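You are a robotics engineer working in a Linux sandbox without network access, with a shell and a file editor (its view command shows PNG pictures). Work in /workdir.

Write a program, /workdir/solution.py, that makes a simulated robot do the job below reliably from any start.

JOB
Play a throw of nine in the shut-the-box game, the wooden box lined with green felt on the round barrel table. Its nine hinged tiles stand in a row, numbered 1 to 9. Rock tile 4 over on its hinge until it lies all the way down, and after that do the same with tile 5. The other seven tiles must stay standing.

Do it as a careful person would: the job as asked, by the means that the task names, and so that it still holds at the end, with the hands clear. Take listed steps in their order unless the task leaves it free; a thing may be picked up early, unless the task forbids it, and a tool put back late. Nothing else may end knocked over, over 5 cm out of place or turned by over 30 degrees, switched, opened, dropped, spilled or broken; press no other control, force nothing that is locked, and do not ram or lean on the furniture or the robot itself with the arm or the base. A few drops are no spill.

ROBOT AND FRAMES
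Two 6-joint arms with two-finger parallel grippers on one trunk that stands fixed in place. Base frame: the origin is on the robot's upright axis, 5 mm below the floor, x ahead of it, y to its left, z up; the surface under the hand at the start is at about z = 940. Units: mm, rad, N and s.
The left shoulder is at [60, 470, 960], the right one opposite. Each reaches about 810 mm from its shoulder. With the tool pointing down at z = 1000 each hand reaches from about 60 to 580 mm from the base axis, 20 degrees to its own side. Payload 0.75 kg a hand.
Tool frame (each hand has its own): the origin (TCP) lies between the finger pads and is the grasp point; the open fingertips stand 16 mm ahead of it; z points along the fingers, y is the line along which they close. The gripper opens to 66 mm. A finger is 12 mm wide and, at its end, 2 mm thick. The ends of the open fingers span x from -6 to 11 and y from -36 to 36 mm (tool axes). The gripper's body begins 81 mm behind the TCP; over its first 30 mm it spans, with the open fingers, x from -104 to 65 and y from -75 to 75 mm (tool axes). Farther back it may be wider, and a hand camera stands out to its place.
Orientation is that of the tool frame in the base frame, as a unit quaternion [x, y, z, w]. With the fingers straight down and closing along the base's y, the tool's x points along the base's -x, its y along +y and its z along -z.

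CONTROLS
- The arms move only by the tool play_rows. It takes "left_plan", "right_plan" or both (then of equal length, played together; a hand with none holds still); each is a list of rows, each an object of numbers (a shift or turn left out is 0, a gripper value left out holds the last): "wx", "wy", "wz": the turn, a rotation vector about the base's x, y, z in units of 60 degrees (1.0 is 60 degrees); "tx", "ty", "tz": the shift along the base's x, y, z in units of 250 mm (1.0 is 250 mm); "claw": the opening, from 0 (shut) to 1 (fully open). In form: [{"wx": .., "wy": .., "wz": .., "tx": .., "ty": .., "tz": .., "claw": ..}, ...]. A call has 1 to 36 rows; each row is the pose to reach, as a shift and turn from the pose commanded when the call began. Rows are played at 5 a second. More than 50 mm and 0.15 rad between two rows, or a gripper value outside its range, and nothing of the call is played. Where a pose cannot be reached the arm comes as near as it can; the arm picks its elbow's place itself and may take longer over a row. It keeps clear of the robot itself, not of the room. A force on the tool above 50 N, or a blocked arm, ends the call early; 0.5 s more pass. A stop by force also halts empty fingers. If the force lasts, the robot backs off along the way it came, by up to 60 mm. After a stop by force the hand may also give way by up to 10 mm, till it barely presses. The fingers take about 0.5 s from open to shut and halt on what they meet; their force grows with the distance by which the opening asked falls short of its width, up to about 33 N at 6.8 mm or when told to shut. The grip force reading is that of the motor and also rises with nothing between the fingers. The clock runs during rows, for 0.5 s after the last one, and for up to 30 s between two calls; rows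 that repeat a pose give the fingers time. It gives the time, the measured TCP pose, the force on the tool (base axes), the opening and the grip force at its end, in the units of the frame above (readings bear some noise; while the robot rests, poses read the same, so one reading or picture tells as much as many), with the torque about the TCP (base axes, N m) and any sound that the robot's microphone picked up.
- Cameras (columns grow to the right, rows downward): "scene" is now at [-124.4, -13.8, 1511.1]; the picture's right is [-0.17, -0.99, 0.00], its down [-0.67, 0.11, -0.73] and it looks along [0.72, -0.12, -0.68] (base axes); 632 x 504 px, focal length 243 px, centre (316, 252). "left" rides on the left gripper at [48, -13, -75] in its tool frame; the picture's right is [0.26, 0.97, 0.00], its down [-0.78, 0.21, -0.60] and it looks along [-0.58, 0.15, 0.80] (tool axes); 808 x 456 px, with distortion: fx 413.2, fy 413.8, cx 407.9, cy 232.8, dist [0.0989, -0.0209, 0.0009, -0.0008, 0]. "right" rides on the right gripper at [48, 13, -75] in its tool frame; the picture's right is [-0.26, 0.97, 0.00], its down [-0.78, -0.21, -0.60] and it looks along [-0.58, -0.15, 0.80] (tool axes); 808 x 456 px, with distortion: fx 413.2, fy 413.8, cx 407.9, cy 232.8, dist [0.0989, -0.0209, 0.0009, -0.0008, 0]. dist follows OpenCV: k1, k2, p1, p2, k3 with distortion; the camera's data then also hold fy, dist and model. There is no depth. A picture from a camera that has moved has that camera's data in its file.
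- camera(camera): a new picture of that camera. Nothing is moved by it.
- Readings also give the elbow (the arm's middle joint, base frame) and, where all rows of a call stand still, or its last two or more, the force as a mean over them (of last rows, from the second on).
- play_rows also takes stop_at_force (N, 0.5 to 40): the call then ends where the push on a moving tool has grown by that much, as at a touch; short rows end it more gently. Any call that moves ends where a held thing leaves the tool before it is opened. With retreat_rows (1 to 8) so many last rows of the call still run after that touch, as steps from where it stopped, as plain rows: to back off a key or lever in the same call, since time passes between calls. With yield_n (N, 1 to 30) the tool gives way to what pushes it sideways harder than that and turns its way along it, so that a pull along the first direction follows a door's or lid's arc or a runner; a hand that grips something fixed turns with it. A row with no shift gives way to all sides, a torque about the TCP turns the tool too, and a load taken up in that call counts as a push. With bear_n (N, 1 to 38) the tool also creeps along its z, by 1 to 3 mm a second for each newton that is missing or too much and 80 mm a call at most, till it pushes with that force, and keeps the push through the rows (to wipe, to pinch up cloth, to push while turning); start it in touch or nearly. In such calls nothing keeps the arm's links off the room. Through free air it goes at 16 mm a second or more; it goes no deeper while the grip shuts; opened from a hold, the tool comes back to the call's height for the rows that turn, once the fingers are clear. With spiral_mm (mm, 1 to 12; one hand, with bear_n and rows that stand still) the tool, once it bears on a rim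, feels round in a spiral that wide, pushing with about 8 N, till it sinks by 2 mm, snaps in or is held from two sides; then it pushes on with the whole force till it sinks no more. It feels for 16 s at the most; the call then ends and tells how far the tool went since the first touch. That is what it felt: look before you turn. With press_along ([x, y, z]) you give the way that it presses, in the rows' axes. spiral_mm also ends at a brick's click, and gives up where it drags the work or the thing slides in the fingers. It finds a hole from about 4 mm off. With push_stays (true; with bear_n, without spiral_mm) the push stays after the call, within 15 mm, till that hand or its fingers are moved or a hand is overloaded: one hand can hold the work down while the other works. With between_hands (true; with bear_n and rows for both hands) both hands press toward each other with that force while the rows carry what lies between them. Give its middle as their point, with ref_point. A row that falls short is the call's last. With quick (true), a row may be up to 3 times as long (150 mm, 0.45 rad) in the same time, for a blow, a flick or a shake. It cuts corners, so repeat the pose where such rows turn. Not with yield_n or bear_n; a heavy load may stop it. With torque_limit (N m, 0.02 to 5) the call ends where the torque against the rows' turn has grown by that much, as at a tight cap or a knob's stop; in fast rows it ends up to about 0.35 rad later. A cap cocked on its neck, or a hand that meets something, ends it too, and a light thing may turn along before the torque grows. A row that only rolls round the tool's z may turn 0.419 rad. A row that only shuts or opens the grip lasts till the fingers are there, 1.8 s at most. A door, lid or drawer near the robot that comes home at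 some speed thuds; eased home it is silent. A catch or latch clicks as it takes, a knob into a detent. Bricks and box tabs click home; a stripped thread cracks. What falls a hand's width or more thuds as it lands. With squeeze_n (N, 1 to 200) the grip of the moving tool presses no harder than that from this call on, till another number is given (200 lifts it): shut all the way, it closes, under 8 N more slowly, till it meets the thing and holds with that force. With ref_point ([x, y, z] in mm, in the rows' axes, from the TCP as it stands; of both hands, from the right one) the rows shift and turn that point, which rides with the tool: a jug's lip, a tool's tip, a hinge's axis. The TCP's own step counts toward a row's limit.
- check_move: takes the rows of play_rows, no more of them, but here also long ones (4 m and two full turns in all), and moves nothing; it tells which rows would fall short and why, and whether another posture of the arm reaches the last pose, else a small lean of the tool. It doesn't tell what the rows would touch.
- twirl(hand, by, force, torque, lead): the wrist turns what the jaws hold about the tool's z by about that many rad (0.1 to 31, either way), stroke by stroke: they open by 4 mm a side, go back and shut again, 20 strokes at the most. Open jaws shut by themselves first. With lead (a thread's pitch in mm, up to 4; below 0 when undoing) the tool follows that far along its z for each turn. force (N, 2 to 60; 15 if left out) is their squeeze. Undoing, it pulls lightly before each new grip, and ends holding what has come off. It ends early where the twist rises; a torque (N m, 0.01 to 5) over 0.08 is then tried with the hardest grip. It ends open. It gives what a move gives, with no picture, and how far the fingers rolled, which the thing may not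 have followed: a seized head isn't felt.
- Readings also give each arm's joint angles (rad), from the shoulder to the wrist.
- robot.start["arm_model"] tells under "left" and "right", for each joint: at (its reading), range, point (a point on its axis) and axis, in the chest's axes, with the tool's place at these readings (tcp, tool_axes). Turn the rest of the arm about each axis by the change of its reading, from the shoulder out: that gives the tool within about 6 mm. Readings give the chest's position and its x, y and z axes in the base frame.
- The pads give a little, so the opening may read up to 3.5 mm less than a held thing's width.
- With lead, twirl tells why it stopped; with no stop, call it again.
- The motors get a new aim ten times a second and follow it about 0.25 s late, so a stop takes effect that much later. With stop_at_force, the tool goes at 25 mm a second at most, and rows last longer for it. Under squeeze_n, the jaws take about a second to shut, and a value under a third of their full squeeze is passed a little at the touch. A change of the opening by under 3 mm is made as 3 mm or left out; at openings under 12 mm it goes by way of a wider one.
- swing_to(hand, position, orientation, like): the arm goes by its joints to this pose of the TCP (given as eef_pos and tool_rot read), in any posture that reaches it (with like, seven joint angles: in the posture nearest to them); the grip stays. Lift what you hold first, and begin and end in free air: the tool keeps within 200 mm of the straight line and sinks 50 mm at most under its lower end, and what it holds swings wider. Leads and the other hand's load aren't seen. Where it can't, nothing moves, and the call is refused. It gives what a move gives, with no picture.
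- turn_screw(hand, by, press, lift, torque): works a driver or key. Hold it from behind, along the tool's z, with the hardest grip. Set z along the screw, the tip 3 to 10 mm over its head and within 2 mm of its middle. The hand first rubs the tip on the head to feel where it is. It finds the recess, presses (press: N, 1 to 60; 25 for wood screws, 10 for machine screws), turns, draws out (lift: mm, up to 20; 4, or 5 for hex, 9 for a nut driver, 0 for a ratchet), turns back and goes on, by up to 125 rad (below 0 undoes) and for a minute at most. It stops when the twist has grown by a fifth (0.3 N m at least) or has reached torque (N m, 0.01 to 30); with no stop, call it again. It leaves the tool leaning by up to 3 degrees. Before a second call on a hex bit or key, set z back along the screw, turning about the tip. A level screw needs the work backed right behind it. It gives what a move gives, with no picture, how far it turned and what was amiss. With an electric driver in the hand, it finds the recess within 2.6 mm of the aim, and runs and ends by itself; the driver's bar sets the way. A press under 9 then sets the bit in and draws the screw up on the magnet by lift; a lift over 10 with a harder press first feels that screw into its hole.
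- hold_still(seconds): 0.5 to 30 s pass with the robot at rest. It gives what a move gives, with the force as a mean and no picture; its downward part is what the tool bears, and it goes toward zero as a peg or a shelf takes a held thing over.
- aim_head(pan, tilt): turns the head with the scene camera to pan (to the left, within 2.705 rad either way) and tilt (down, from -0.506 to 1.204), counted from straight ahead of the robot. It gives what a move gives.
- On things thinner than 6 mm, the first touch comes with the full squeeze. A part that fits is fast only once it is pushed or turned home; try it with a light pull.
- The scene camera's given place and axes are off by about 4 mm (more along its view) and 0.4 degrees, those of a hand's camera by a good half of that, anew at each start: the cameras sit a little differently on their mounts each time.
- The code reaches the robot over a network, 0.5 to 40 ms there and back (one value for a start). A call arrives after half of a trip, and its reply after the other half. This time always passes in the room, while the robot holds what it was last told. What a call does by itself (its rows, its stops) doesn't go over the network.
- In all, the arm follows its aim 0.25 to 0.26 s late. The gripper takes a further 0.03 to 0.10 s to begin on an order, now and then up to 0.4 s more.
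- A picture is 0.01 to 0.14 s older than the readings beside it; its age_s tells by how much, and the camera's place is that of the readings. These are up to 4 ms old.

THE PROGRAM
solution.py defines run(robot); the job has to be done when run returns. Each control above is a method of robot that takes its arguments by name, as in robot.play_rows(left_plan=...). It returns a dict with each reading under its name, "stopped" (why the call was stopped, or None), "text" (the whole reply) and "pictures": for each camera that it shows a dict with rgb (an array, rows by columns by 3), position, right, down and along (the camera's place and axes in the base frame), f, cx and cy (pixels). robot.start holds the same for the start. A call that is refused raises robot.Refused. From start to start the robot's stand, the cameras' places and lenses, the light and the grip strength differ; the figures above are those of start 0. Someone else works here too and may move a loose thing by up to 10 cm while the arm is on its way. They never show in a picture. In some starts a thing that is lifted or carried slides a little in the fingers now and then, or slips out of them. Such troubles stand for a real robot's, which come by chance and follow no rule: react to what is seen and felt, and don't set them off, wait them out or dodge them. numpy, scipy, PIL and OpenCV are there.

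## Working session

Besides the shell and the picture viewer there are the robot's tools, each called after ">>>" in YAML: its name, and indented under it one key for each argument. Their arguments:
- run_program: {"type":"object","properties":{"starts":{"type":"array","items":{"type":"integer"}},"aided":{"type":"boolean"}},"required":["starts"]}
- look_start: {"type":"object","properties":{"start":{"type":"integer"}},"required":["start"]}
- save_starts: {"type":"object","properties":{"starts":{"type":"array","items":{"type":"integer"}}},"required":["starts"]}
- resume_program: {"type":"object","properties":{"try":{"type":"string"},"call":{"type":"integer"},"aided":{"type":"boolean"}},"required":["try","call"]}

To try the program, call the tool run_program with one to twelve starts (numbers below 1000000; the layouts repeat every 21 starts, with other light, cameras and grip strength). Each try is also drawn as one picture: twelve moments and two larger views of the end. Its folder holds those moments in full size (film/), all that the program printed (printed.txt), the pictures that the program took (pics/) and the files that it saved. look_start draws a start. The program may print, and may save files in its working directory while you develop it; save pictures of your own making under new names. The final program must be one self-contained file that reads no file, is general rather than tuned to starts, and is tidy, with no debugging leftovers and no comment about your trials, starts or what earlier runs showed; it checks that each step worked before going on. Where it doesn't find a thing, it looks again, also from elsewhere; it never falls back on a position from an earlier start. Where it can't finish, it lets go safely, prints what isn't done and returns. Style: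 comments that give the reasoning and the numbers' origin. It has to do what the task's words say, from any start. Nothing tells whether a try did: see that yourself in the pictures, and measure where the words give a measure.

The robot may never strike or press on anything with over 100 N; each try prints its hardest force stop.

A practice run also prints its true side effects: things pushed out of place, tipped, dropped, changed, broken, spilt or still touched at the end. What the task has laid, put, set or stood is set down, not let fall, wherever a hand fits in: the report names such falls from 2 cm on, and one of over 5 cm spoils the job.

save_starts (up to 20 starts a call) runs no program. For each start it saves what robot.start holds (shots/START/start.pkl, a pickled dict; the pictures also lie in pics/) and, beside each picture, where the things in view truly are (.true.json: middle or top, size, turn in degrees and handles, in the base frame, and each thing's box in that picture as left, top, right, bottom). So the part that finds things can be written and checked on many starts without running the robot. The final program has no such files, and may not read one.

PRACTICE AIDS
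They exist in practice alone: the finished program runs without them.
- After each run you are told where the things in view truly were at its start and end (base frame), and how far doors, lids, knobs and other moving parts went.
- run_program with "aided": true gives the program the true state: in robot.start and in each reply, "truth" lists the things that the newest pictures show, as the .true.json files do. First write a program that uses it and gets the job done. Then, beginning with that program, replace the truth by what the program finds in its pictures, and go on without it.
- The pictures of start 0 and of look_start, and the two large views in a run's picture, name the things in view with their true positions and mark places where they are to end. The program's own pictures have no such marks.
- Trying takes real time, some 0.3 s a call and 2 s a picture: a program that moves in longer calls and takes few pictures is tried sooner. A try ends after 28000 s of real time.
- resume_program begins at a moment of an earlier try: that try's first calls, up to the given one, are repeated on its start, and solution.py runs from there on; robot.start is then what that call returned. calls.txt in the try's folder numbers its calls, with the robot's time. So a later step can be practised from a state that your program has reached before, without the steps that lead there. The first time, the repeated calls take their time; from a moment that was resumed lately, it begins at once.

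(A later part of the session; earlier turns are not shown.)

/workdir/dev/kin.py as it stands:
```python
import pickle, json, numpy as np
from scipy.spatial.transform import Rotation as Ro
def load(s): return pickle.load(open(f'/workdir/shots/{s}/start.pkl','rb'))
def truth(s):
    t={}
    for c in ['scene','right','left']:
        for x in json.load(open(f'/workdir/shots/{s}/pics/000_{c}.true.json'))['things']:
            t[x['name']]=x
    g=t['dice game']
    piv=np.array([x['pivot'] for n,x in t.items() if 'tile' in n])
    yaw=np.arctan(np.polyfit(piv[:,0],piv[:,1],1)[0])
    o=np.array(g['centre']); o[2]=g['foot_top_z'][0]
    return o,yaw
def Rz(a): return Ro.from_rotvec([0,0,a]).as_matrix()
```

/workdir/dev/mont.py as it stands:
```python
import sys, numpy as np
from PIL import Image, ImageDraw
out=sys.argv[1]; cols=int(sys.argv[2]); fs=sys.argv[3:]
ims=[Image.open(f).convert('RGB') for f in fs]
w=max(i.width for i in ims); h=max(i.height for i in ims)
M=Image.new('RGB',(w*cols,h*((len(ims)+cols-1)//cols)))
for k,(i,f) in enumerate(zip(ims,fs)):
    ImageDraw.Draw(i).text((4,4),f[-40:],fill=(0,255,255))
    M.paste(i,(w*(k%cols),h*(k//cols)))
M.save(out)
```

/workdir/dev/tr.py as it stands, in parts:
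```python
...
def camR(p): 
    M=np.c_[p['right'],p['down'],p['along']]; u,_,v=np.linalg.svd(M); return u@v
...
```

View /tmp/m.png

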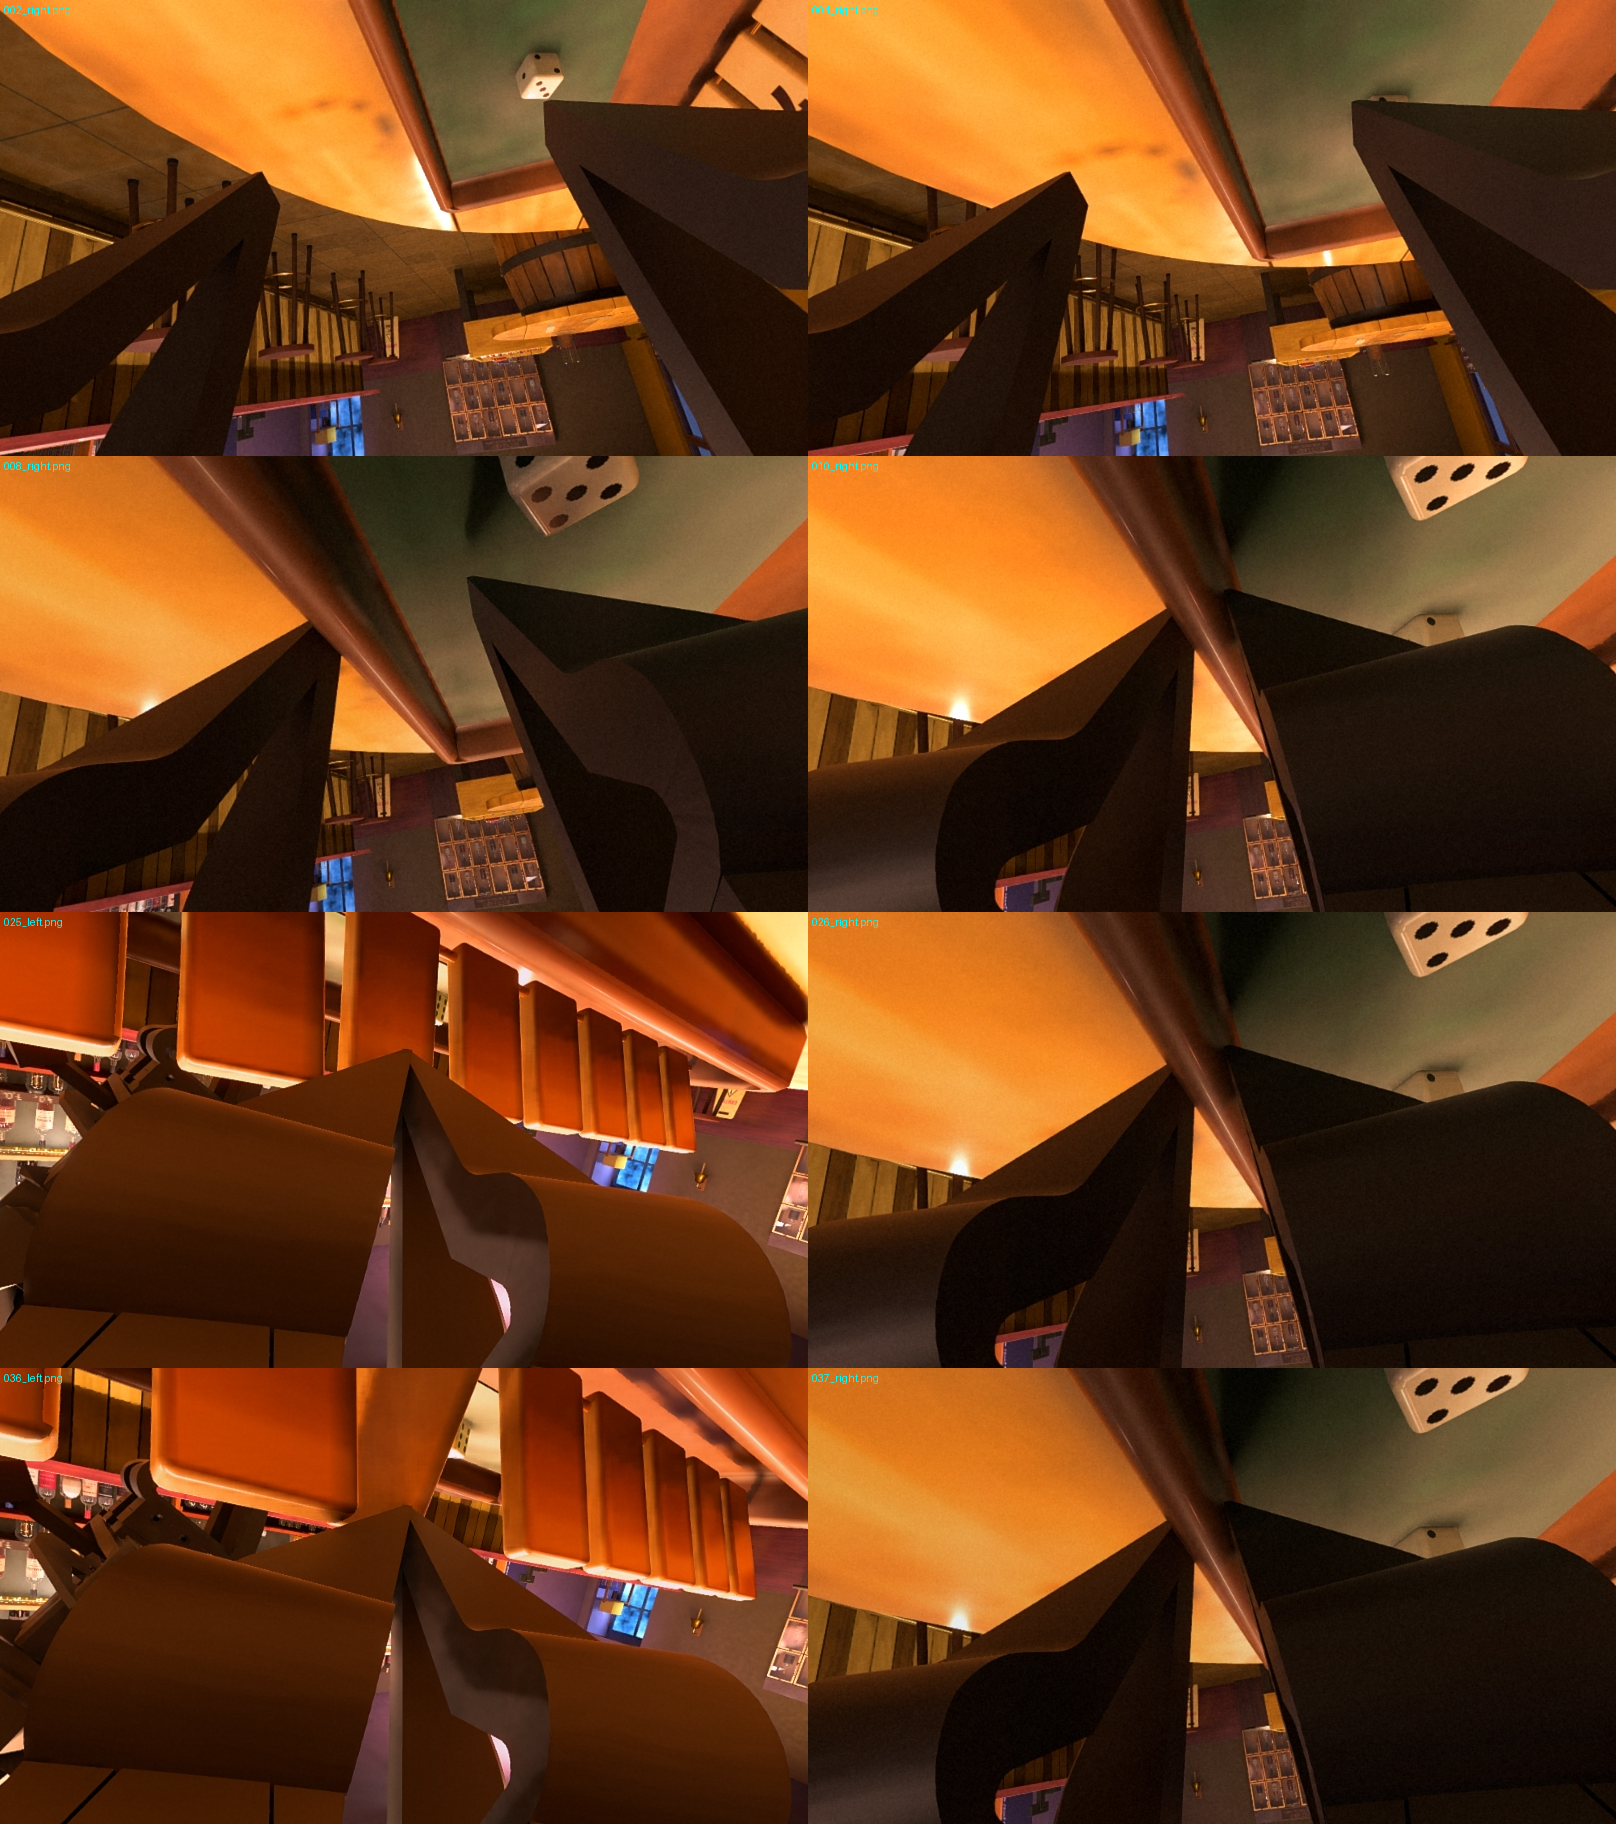

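```bash
cd /workdir; cat > /tmp/a.py <<'E'
import sys; sys.path.insert(0,'/workdir/dev')
from tr import *
from PIL import Image
for cam in('right','left'):
  for s in range(0,20,3):
    d=load(s); p=d['pictures'][cam]
    Rt=Ro.from_quat(d[cam+'_tool_rot']).as_matrix()
    print(cam,s,Rt.T@(p['position']-np.array(d[cam+'_eef_pos'])),(Rt.T@camR(p)).T.ravel(),p['f'],p['cx'],p['cy'],p['dist'])
# mean picture of the fingers
for cam in('right','left'):
    ims=np.array([load(s)['pictures'][cam]['rgb'].max(2) for s in range(20)]).astype(float)
    Image.fromarray(((ims.mean(0)/255)**0.6*255).astype('uint8')).save(f'/tmp/mean_{cam}.png')
E
python3 /tmp/a.py; python3 dev/mont.py /tmp/m.png 2 /tmp/mean_right.png /tmp/mean_left.png
```

```text
right 0 [ 48.78  12.   -75.21] [-0.25  0.97  0.   -0.78 -0.2  -0.6  -0.58 -0.15  0.8 ] 413.2 407.9 232.8 [ 0.1  -0.02  0.   -0.    0.  ]
right 3 [ 48.53  11.44 -75.68] [-0.26  0.97 -0.   -0.78 -0.21 -0.6  -0.58 -0.15  0.8 ] 413.2 407.9 232.8 [ 0.1  -0.02  0.   -0.    0.  ]
right 6 [ 48.75  11.75 -75.23] [-0.26  0.97  0.   -0.78 -0.2  -0.6  -0.58 -0.15  0.8 ] 413.2 407.9 232.8 [ 0.1  -0.02  0.   -0.    0.  ]
right 9 [ 48.95  11.95 -74.93] [-0.26  0.97 -0.   -0.78 -0.21 -0.6  -0.58 -0.15  0.8 ] 413.2 407.9 232.8 [ 0.1  -0.02  0.   -0.    0.  ]
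right 12 [ 48.8   11.85 -75.19] [-0.26  0.97  0.   -0.78 -0.2  -0.6  -0.58 -0.15  0.8 ] 413.2 407.9 232.8 [ 0.1  -0.02  0.   -0.    0.  ]
right 15 [ 48.63  11.74 -75.23] [-0.26  0.97  0.   -0.78 -0.21 -0.6  -0.58 -0.15  0.8 ] 413.2 407.9 232.8 [ 0.1  -0.02  0.   -0.    0.  ]
right 18 [ 48.83  11.69 -75.11] [-0.26  0.97 -0.   -0.77 -0.21 -0.6  -0.58 -0.15  0.8 ] 413.2 407.9 232.8 [ 0.1  -0.02  0.   -0.    0.  ]
left 0 [ 47.33 -14.41 -75.42] [ 0.26  0.97  0.   -0.78  0.21 -0.6  -0.58  0.15  0.8 ] 413.2 407.9 232.8 [ 0.1  -0.02  0.   -0.    0.  ]
left 3 [ 47.17 -14.79 -75.59] [ 0.26  0.97 -0.   -0.78  0.21 -0.6  -0.58  0.15  0.8 ] 413.2 407.9 232.8 [ 0.1  -0.02  0.   -0.    0.  ]
left 6 [ 47.02 -14.39 -75.5 ] [ 0.26  0.97  0.   -0.78  0.21 -0.6  -0.58  0.15  0.8 ] 413.2 407.9 232.8 [ 0.1  -0.02  0.   -0.    0.  ]
left 9 [ 47.32 -14.79 -75.7 ] [ 0.26  0.97  0.   -0.77  0.2  -0.6  -0.58  0.15  0.8 ] 413.2 407.9 232.8 [ 0.1  -0.02  0.   -0.    0.  ]
left 12 [ 47.41 -14.59 -75.6 ] [ 0.26  0.97  0.   -0.77  0.21 -0.6  -0.58  0.15  0.8 ] 413.2 407.9 232.8 [ 0.1  -0.02  0.   -0.    0.  ]
left 15 [ 46.95 -14.34 -75.67] [ 0.26  0.97 -0.   -0.78  0.2  -0.6  -0.58  0.15  0.8 ] 413.2 407.9 232.8 [ 0.1  -0.02  0.   -0.    0.  ]
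left 18 [ 47.15 -14.64 -75.67] [ 0.26  0.97 -0.   -0.78  0.21 -0.6  -0.58  0.15  0.8 ] 413.2 407.9 232.8 [ 0.1  -0.02  0.   -0.    0.  ]
```

View /tmp/m.png

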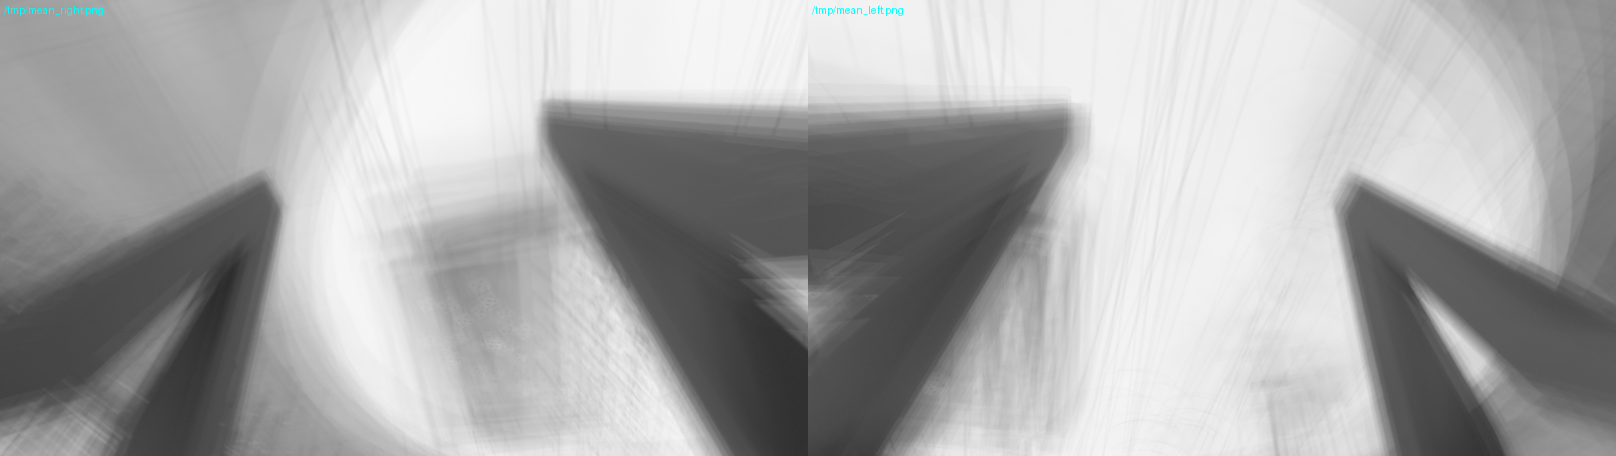

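```bash
cd /workdir; python3 - <<'E'
from PIL import Image, ImageDraw
import numpy as np
ims=[]
for f in ['runs/005_start1/pics/009_left.png','runs/005_start1/pics/016_left.png']:
    a=np.array(Image.open(f).convert('RGB'))/255.
    im=Image.fromarray((a**0.55*255).astype('uint8')).resize((1616,912),Image.BICUBIC)
    d=ImageDraw.Draw(im)
    for x in range(0,808,50): d.line([(2*x,0),(2*x,912)],fill=(0,255,255),width=1); d.text((2*x+2,2),str(x))
    for y in range(0,456,50): d.line([(0,2*y),(1616,2*y)],fill=(0,255,255),width=1); d.text((2,2*y+2),str(y))
    ims.append(np.array(im))
Image.fromarray(np.vstack(ims)).save('/tmp/z.png')
E
```

```text
(no output)
```

View /tmp/z.png

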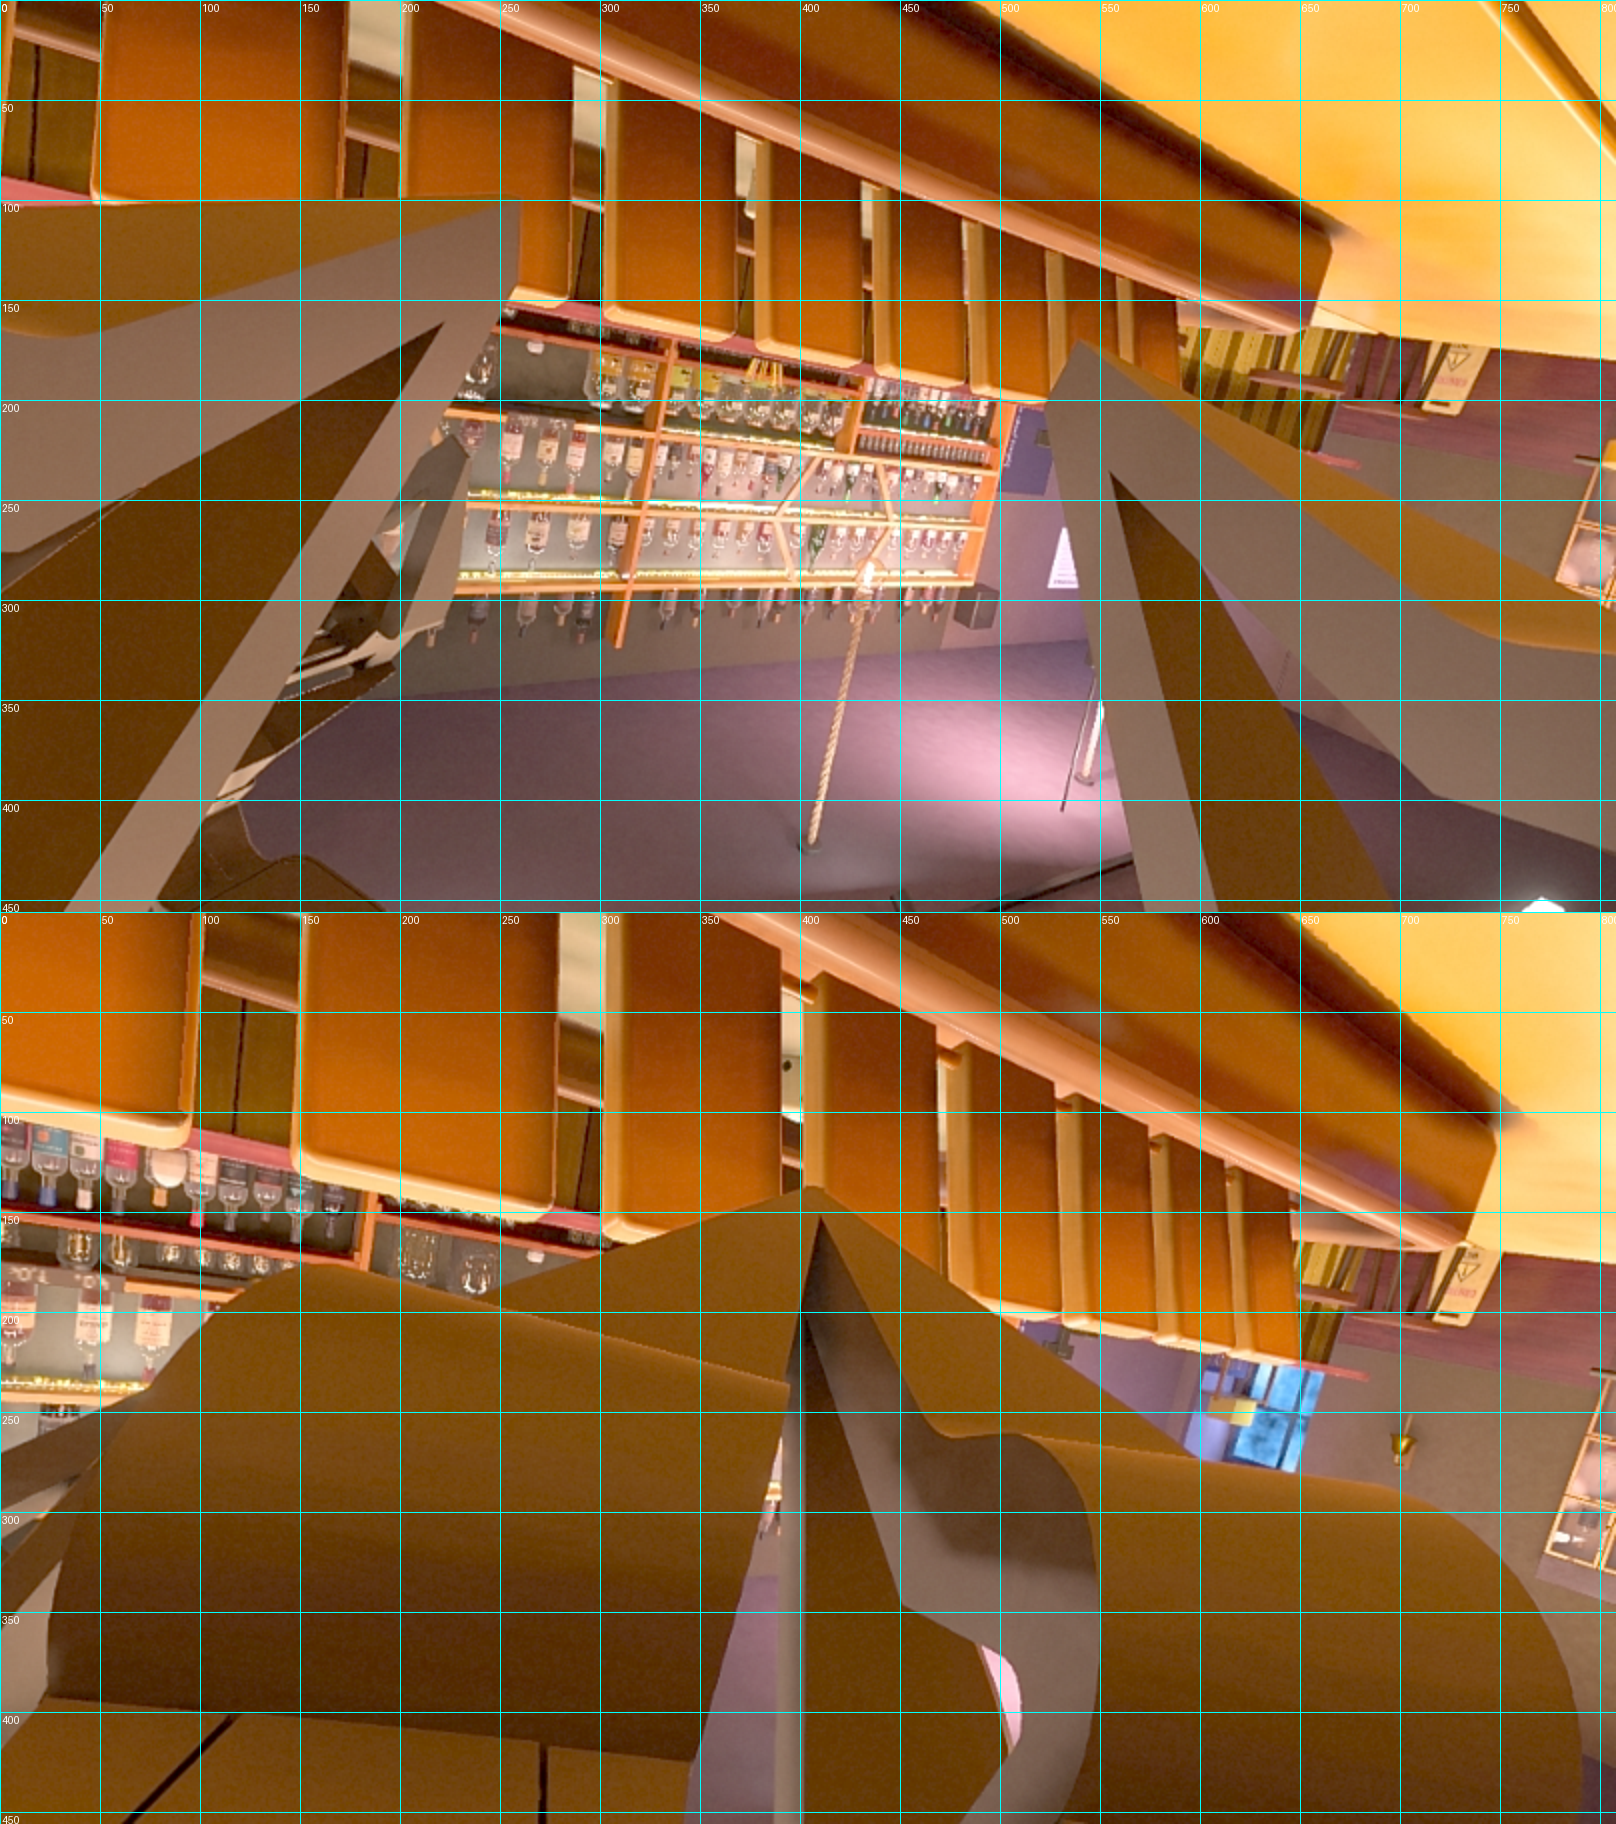

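```bash
cd /workdir; cat > /tmp/a.py <<'E'
import sys; sys.path.insert(0,'/workdir/dev')
from tr import *
d=load(1); cam='left'; p=d['pictures'][cam]
Rt=Ro.from_quat(d[cam+'_tool_rot']).as_matrix()
c=Rt.T@(p['position']-np.array(d[cam+'_eef_pos'])); M=Rt.T@camR(p)
K=np.array([[p['f'],0,p['cx']],[0,p['fy'],p['cy']],[0,0,1]])
def ray(uv): return M@np.r_[cv2.undistortPoints(np.array([[uv]],float),K,np.array(p['dist']))[0,0],1]
def tri(obs):
    A=[];b=[]
    for uv,sh in obs:
        r=ray(uv); r/=np.linalg.norm(r); P=np.eye(3)-np.outer(r,r); A.append(P); b.append(P@(c-np.array([0,sh,0])))
    return np.linalg.lstsq(np.vstack(A),np.concatenate(b),rcond=None)[0]
print('near',tri([((260,100),-33),((538,170),33)]))
print('far',tri([((260,141),-33),((522,200),33)]))
print('A outer',tri([((251,98),-33),((402,137),0)]))
print('B outer',tri([((543,171),33),((411,138),0)]))
print('B hole apex',tri([((555,236),33),((402,200),0)]))
print('B hole corner',tri([((717,398),33),((451,346),0)]))
def line(o1,o2):
    n=[np.cross(ray(o[0]),ray(o[1])) for o in(o1,o2)]
    dd=np.cross(*n); return dd/abs(dd[2])*-np.sign(dd[2])
print('A outer lower',line(((251,98),(0,102)),((402,137),(245,191))))
print('B outer lower',line(((543,171),(800,293)),((411,138),(595,273))))
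print('B inner lower',line(((538,170),(735,315)),((409,150),(465,255))))
print('inner upper',line(((522,200),(572,456)),((260,141),(77,450))))
print('inner lower AB',line(((538,170),(735,315)),((260,100),(55,165))))
E
python3 /tmp/a.py
```

```text
near [ 8.42 -4.51 14.86]
far [-1.19 -4.26 15.47]
A outer [ 9.11 -5.87 13.09]
B outer [ 8.98 -3.73 13.86]
B hole apex [ 4.47 -4.52 -6.36]
B hole corner [ 11.68  -0.21 -46.  ]
A outer lower [ 0.22 -0.39 -1.  ]
B outer lower [ 0.28  0.23 -1.  ]
B inner lower [ 0.2  0.1 -1. ]
inner upper [-0.17 -0.03 -1.  ]
inner lower AB [ 0.25 -0.02 -1.  ]
```

```bash
cd /workdir; cat > dev/zoom.py <<'E'
import sys
from PIL import Image, ImageDraw
import numpy as np
ims=[]
for f in sys.argv[1:]:
    a=np.array(Image.open(f).convert('RGB'))[:300]/255.
    im=Image.fromarray((a**0.8*255).astype('uint8')).resize((1616,600),Image.BICUBIC)
    d=ImageDraw.Draw(im)
    for x in range(0,808,50):
        d.text((2*x+2,2),str(x))
        for y in range(0,456,50): d.ellipse([2*x-1,2*y-1,2*x+1,2*y+1],fill=(0,255,255))
    for y in range(0,456,50): d.text((2,2*y+2),str(y))
    ims.append(np.array(im))
Image.fromarray(np.vstack(ims)).save('/tmp/z.png')
E
python3 dev/zoom.py runs/003_start1/pics/002_right.png runs/005_start1/pics/002_right.png runs/005_start1/pics/005_left.png
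```

```text
(no output)
```

View /tmp/z.png

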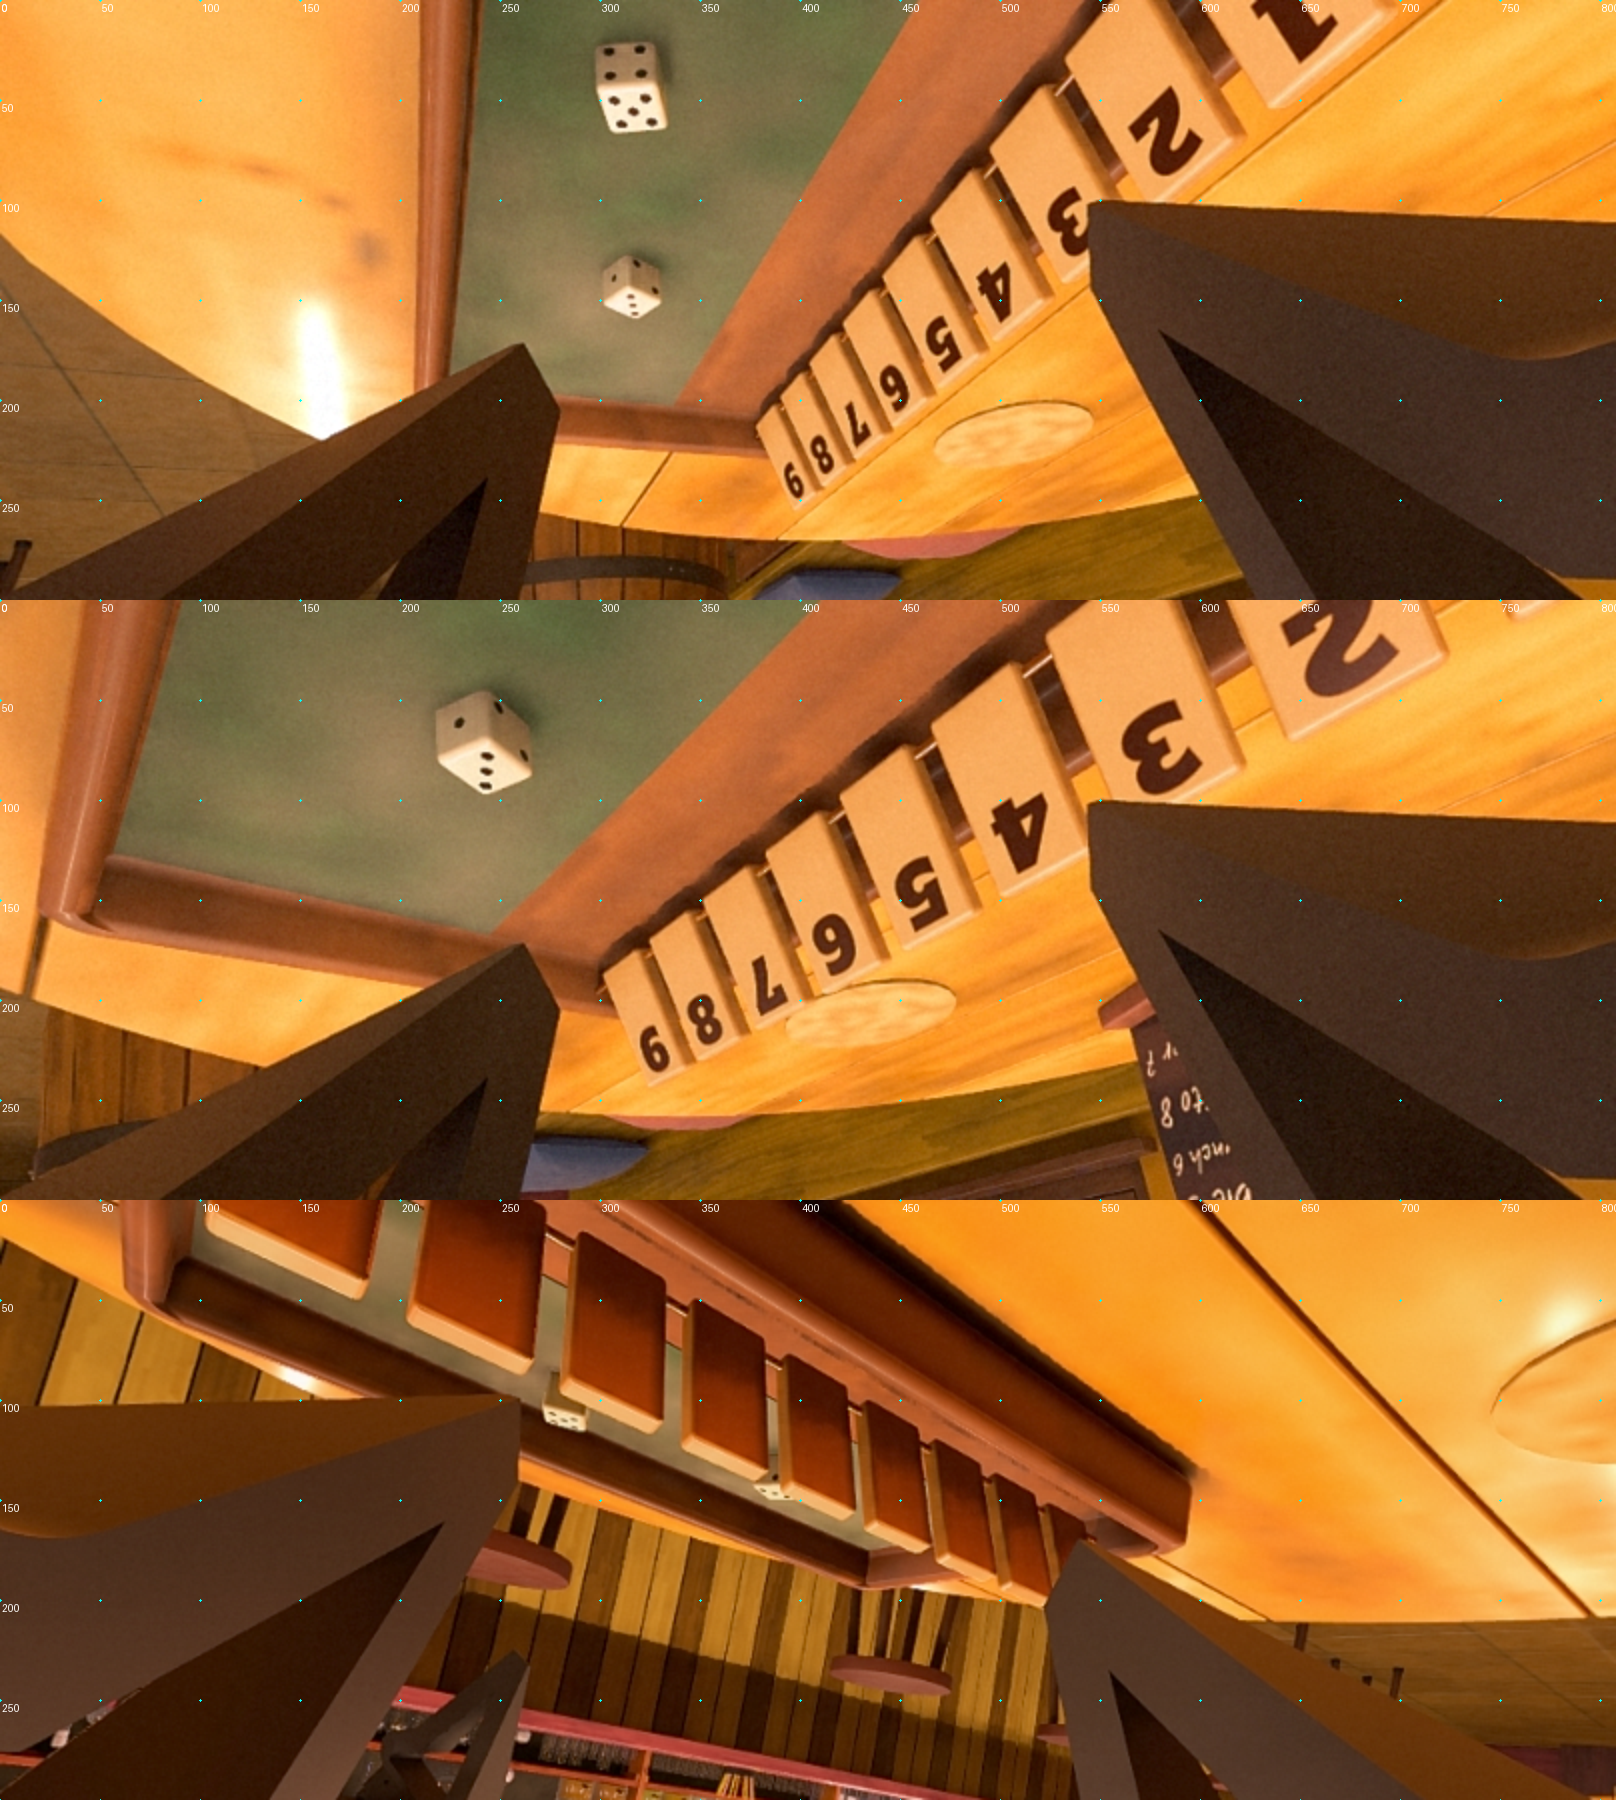

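```bash
cd /workdir; cat > dev/vis0.py <<'E'
import numpy as np, cv2, pickle
from scipy.spatial.transform import Rotation as Ro
from scipy.optimize import least_squares
from scipy.ndimage import map_coordinates
np.set_printoptions(precision=2,suppress=True,linewidth=170)
def Rz(a): return Ro.from_rotvec([0,0,a]).as_matrix()
def camR(p): 
    M=np.c_[p['right'],p['down'],p['along']]; u,_,v=np.linalg.svd(M); return u@v
def proj(p,Pc):
    x=Pc[...,0]/Pc[...,2]; y=Pc[...,1]/Pc[...,2]
    if 'dist' in p:
        k1,k2,p1,p2,k3=p['dist']; r2=np.minimum(x*x+y*y,3); f=1+k1*r2+k2*r2**2+k3*r2**3
        x,y=x*f+2*p1*x*y+p2*(r2+2*x*x), y*f+p1*(r2+2*y*y)+2*p2*x*y
    return np.stack([p['f']*x+p['cx'],p.get('fy',p['f'])*y+p['cy']],-1)
D0=dict(w=26,t=6,l0=-3,l1=45,r=1.0,wall=10,wr=4.,h=30,felt=10,fz=8,wx=170,wy=100)
def tile_box(n,ang,D):
    a=np.radians(20-ang); u=np.array([0,np.sin(a),np.cos(a)]); v=np.array([0,np.cos(a),-np.sin(a)])
    return np.array([34.*(n-5),60,22])+u*(D['l0']+D['l1'])/2, np.c_[[1,0,0],v,u], np.array([D['w'],D['t'],D['l1']-D['l0']])/2
def walls(D):
    out=[]
    for s in(-1,1):
        out.append((np.array([0,s*(D['wy']-D['wall']/2),D['h']/2]),np.eye(3),np.array([D['wx'],D['wall']/2,D['h']/2])))
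        out.append((np.array([s*(D['wx']-D['wall']/2),0,D['h']/2]),np.eye(3),np.array([D['wall']/2,D['wy'],D['h']/2])))
    return out
def box_edges(b,r,c,axes,ns,margin,creases=True,top_only=False):
    o,A,h=b; P=[];T=[];V=[]
    for k in axes:
        i,j=(k+1)%3,(k+2)%3
        for si in(-1,1):
            for sj in(-1,1):
                n1,n2,t=A[:,i]*si,A[:,j]*sj,A[:,k]
                if top_only and (n1+n2)[2]<0: continue
                m=o+n1*(h[i]-r)+n2*(h[j]-r)
                v=c-m; v=v-t*(v@t); d=np.linalg.norm(v); v/=d
                f1,f2=v@n1>r/d,v@n2>r/d
                if f1 and f2: off=(n1+n2)/2**.5; ok=creases and min(v@n1,v@n2)>0.25
                else:
                    off=np.cross(t,v); off*=np.sign(off@(n1+n2)); ok=f1 or f2
                s=np.linspace(-1,1,ns[k])*(h[k]-margin)
                P.append(m+off*r+s[:,None]*t); T.append(np.tile(t,(ns[k],1))); V.append(np.full(ns[k],ok))
    return np.vstack(P),np.vstack(T),np.concatenate(V)
def model(c,ang,D):
    P=[];T=[];V=[];G=[]
    def add(p,t,v,g): P.append(p);T.append(t);V.append(v);G.append(np.full(len(p),g))
    tiles=[tile_box(n,ang[n-1],D) for n in range(1,10)]; W=walls(D)
    for n,b in enumerate(tiles): add(*box_edges(b,D['r'],c,(0,2),{0:5,2:9},3),n+1)
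    for k,b in enumerate(W): add(*box_edges(b,D['wr'],c,(k%2,),{0:40,1:24},14,False,True),10)
    def line(a,b,n,g):
        a,b=np.array(a,float),np.array(b,float); add(np.linspace(a,b,n),np.tile((b-a)/np.linalg.norm(b-a),(n,1)),np.ones(n,bool),g)
    ix,iy=D['wx']-D['wall'],D['wy']-D['wall']
    line((-150,D['felt'],D['fz']),(150,D['felt'],D['fz']),40,11)
    line((-150,-iy,D['fz']),(150,-iy,D['fz']),40,12)
    for s in(-1,1):
        line((s*ix,-80,D['fz']),(s*ix,5,D['fz']),12,12)
        line((s*D['wx'],-88,0),(s*D['wx'],88,0),24,13)
        line((-155,s*D['wy'],0),(155,s*D['wy'],0),40,13)
    P,T,V,G=np.vstack(P),np.vstack(T),np.concatenate(V),np.concatenate(G)
    for (o,A,h),r in [(b,0.7) for b in tiles]+[(b,1.6) for b in W]:
        p=(P-o)@A; d=(c-P)@A; hh=h-r
        with np.errstate(divide='ignore',invalid='ignore'):
            a,b=(-hh-p)/d,(hh-p)/d
        lo,hi=np.minimum(a,b).max(1),np.maximum(a,b).min(1)
        V&=~((lo<hi)&(hi>0)&(lo<1))
    return P,T,V,G
def grads(rgb,s=1.0):
    I=cv2.GaussianBlur(np.log(rgb.astype(np.float32)+20),(0,0),s)
    return cv2.Sobel(I,-1,1,0)/8,cv2.Sobel(I,-1,0,1)/8
def match(p,g,R,c,P,T,V,w):
    Pc=(P-c)@R; ok=V&(Pc[:,2]>20)
    uv=proj(p,Pc); t=proj(p,(P+T*.5-c)@R)-uv; t/=np.linalg.norm(t,axis=1)[:,None]; n=np.c_[-t[:,1],t[:,0]]
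    H,Wd=p['rgb'].shape[:2]; ok&=(uv>3).all(1)&(uv<[Wd-3,H-3]).all(1)
    s=np.arange(-3*w,3*w+.01,.5)
    xy=(uv[:,None]+s[None,:,None]*n[:,None]-0.5).astype(np.float32)
    gx,gy=[cv2.remap(a,xy[...,0],xy[...,1],cv2.INTER_LINEAR) for a in g]
    en=np.linalg.norm(gx*n[:,0,None,None]+gy*n[:,1,None,None],axis=2); et=np.linalg.norm(gx*t[:,0,None,None]+gy*t[:,1,None,None],axis=2)
    pk=np.zeros_like(en,bool); pk[:,1:-1]=(en[:,1:-1]>=en[:,2:])&(en[:,1:-1]>en[:,:-2])
    q=pk*en**2/(en**2+(4*et)**2+.02**2)
    sc=q*np.exp(-s**2/2/w**2); k=sc.argmax(1); wt=sc.max(1)*ok
    return uv+s[k][:,None]*n,n,wt,ok,uv
def draw(p,R,c,ang,D,fn=None):
    P,T,V,G=model(c,ang,D); Pc=(P-c)@R; ok=V&(Pc[:,2]>20)
    im=cv2.resize(p['rgb'],None,fx=2,fy=2,interpolation=cv2.INTER_CUBIC)
    for u in proj(p,Pc)[ok]: cv2.circle(im,(int(np.clip(u[0]*2,-9,9999)),int(np.clip(u[1]*2,-9,9999))),1,(0,255,255),-1)
    return im
def prior(p,o,yaw):
    B=Rz(yaw); return B.T@camR(p),B.T@(np.array(p['position'])-o)
def pnp(p,R,c,P,uv):
    f=lambda x:np.r_[(proj(p,(np.array(P,float)-c-x[3:])@(Ro.from_rotvec(x[:3]).as_matrix()@R))-uv).ravel(),x[:3]*10,x[3:]*.05]
    x=least_squares(f,np.zeros(6)).x; return Ro.from_rotvec(x[:3]).as_matrix()@R,c+x[3:]
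def refine(p,R,c,ang,D,ws=(5,4,3,2,2,1.5)):
    g=grads(p['rgb'])
    for w in ws:
        P,T,V,G=model(c,ang,D); q,n,wt,ok,_=match(p,g,R,c,P,T,V,w); k=wt>0.02
        f=lambda x:np.r_[((proj(p,(P[k]-c-x[3:])@(Ro.from_rotvec(x[:3]).as_matrix()@R))-q[k])*n[k]).sum(1)*np.sqrt(wt[k]),x[:3]*10,x[3:]*.05]
        x=least_squares(f,np.zeros(6),loss='cauchy',f_scale=w/2).x; R,c=Ro.from_rotvec(x[:3]).as_matrix()@R,c+x[3:]
    return R,c,wt.sum()/ok.sum()
def getpic(run,i):
    r=pickle.load(open(f'/workdir/runs/{run}/log.pkl','rb'))['log'][i]; return r['pictures'][r['cam']],r
def tp(n,sx,l,t,ang=0):
    a=np.radians(20-ang); return np.array([34*(n-5)+sx,60+l*np.sin(a)+t*np.cos(a),22+l*np.cos(a)-t*np.sin(a)])
E
cat > /tmp/a.py <<'E'
import sys; sys.path.insert(0,'/workdir/dev')
from vis0 import *
from PIL import Image
o,yaw=np.array([614.,-75,939]),np.radians(2.4)
L=[('003_start1',0,[tp(2,13,-3,-3),tp(2,-13,45,3),tp(5,13,-3,-3),tp(9,13,45,-3),(-39.5,-50,24),(50,-30,24),(160,10,8)],[(533,30),(622,66),(441,133),(398,254),(316,55),(316,151),(338,202)]),
('005_start1',0,[tp(4,13,-3,-3),tp(4,13,45,-3),tp(9,13,45,-3),(50,-30,24),(160,10,8),(160,-90,8),tp(2,-13,45,3)],[(465,54),(501,147),(324,241),(243,84),(245,166),(55,127),(724,27)]),
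('005_start1',1,[tp(1,13,45,3),tp(2,13,45,3),tp(3,13,45,3),tp(5,13,45,3),tp(3,13,-3,3),(160,-90,8),(168,98,0)],[(184,42),(266,81),(332,110),(428,154),(333,40),(433,175),(596,142)])]
S=[]
for run,i,P,uv in L:
    p,r=getpic(run,i); R0,c0=prior(p,o,yaw); R,c=pnp(p,R0,c0,P,np.array(uv))
    R,c,s=refine(p,R,c,np.zeros(9),D0)
    print(np.degrees(Ro.from_matrix(R@R0.T).as_rotvec()),c-c0,s); S.append([p,R,c,R0,c0])
D=dict(D0); keys=['w','t','l0','l1','wall','wr','felt','fz','h','wy']
for w in (4,3,2,2,1.5,1.5):
    M=[]
    for p,R,c,_,_ in S:
        P,T,V,G=model(c,np.zeros(9),D); M.append(match(p,grads(p['rgb']),R,c,P,T,V,w))
    def f(z):
        d=dict(D); d.update({k:D[k]+z[i] for i,k in enumerate(keys)}); out=[z[:len(keys)]*.3]
        for j,((p,R,c,_,_),(q,n,wt,ok,_)) in enumerate(zip(S,M)):
            x=z[len(keys)+6*j:][:6]; k=wt>.02; P=model(c,np.zeros(9),d)[0]
            out.append(((proj(p,(P[k]-c-x[3:])@(Ro.from_rotvec(x[:3]).as_matrix()@R))-q[k])*n[k]).sum(1)*np.sqrt(wt[k]))
        return np.concatenate(out)
    z=least_squares(f,np.zeros(len(keys)+6*len(S)),loss='cauchy',f_scale=w/2,max_nfev=10).x
    D.update({k:D[k]+z[i] for i,k in enumerate(keys)})
    for j,s in enumerate(S):
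        x=z[len(keys)+6*j:][:6]; s[1]=Ro.from_rotvec(x[:3]).as_matrix()@s[1]; s[2]=s[2]+x[3:]
    print({k:round(float(D[k]),1) for k in keys})
for p,R,c,R0,c0 in S: print(np.degrees(Ro.from_matrix(R@R0.T).as_rotvec()),c-c0)
Image.fromarray(np.vstack([draw(p,R,c,np.zeros(9),D)[:560] for p,R,c,_,_ in S])).save('/tmp/z.png')
E
python3 /tmp/a.py
```

```text
[-0.93 -2.86 -2.6 ] [-3.61 13.83  2.52] 0.6205947749104245
[-1.46 -1.3  -2.64] [-5.6  11.07  2.06] 0.6209654033248337
[-0.63 -2.37 -0.74] [ 4.28  1.44 -0.83] 0.6407295916326138
{'w': 25.7, 't': 6.6, 'l0': -6.5, 'l1': 42.3, 'wall': 10.5, 'wr': 2.0, 'felt': 12.7, 'fz': 5.9, 'h': 26.2, 'wy': 101.1}
{'w': 25.8, 't': 6.8, 'l0': -7.8, 'l1': 40.9, 'wall': 10.7, 'wr': 4.5, 'felt': 13.3, 'fz': 5.2, 'h': 25.8, 'wy': 101.3}
{'w': 25.8, 't': 6.8, 'l0': -8.5, 'l1': 40.2, 'wall': 10.7, 'wr': 6.4, 'felt': 13.0, 'fz': 4.7, 'h': 25.8, 'wy': 101.4}
{'w': 25.8, 't': 6.8, 'l0': -8.7, 'l1': 40.0, 'wall': 10.8, 'wr': 6.2, 'felt': 12.8, 'fz': 4.6, 'h': 25.6, 'wy': 101.4}
{'w': 25.8, 't': 6.8, 'l0': -9.3, 'l1': 39.5, 'wall': 10.8, 'wr': 6.4, 'felt': 12.6, 'fz': 4.2, 'h': 25.4, 'wy': 101.7}
{'w': 25.8, 't': 6.8, 'l0': -9.3, 'l1': 39.4, 'wall': 10.8, 'wr': 6.8, 'felt': 12.6, 'fz': 4.1, 'h': 25.5, 'wy': 101.8}
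[-0.18 -3.06 -2.8 ] [-3.94 10.86 -6.43]
[-1.42 -1.82 -3.11] [-6.93 11.44 -6.49]
[-0.93 -2.36 -0.53] [ 3.68 -0.28 -7.32]
```

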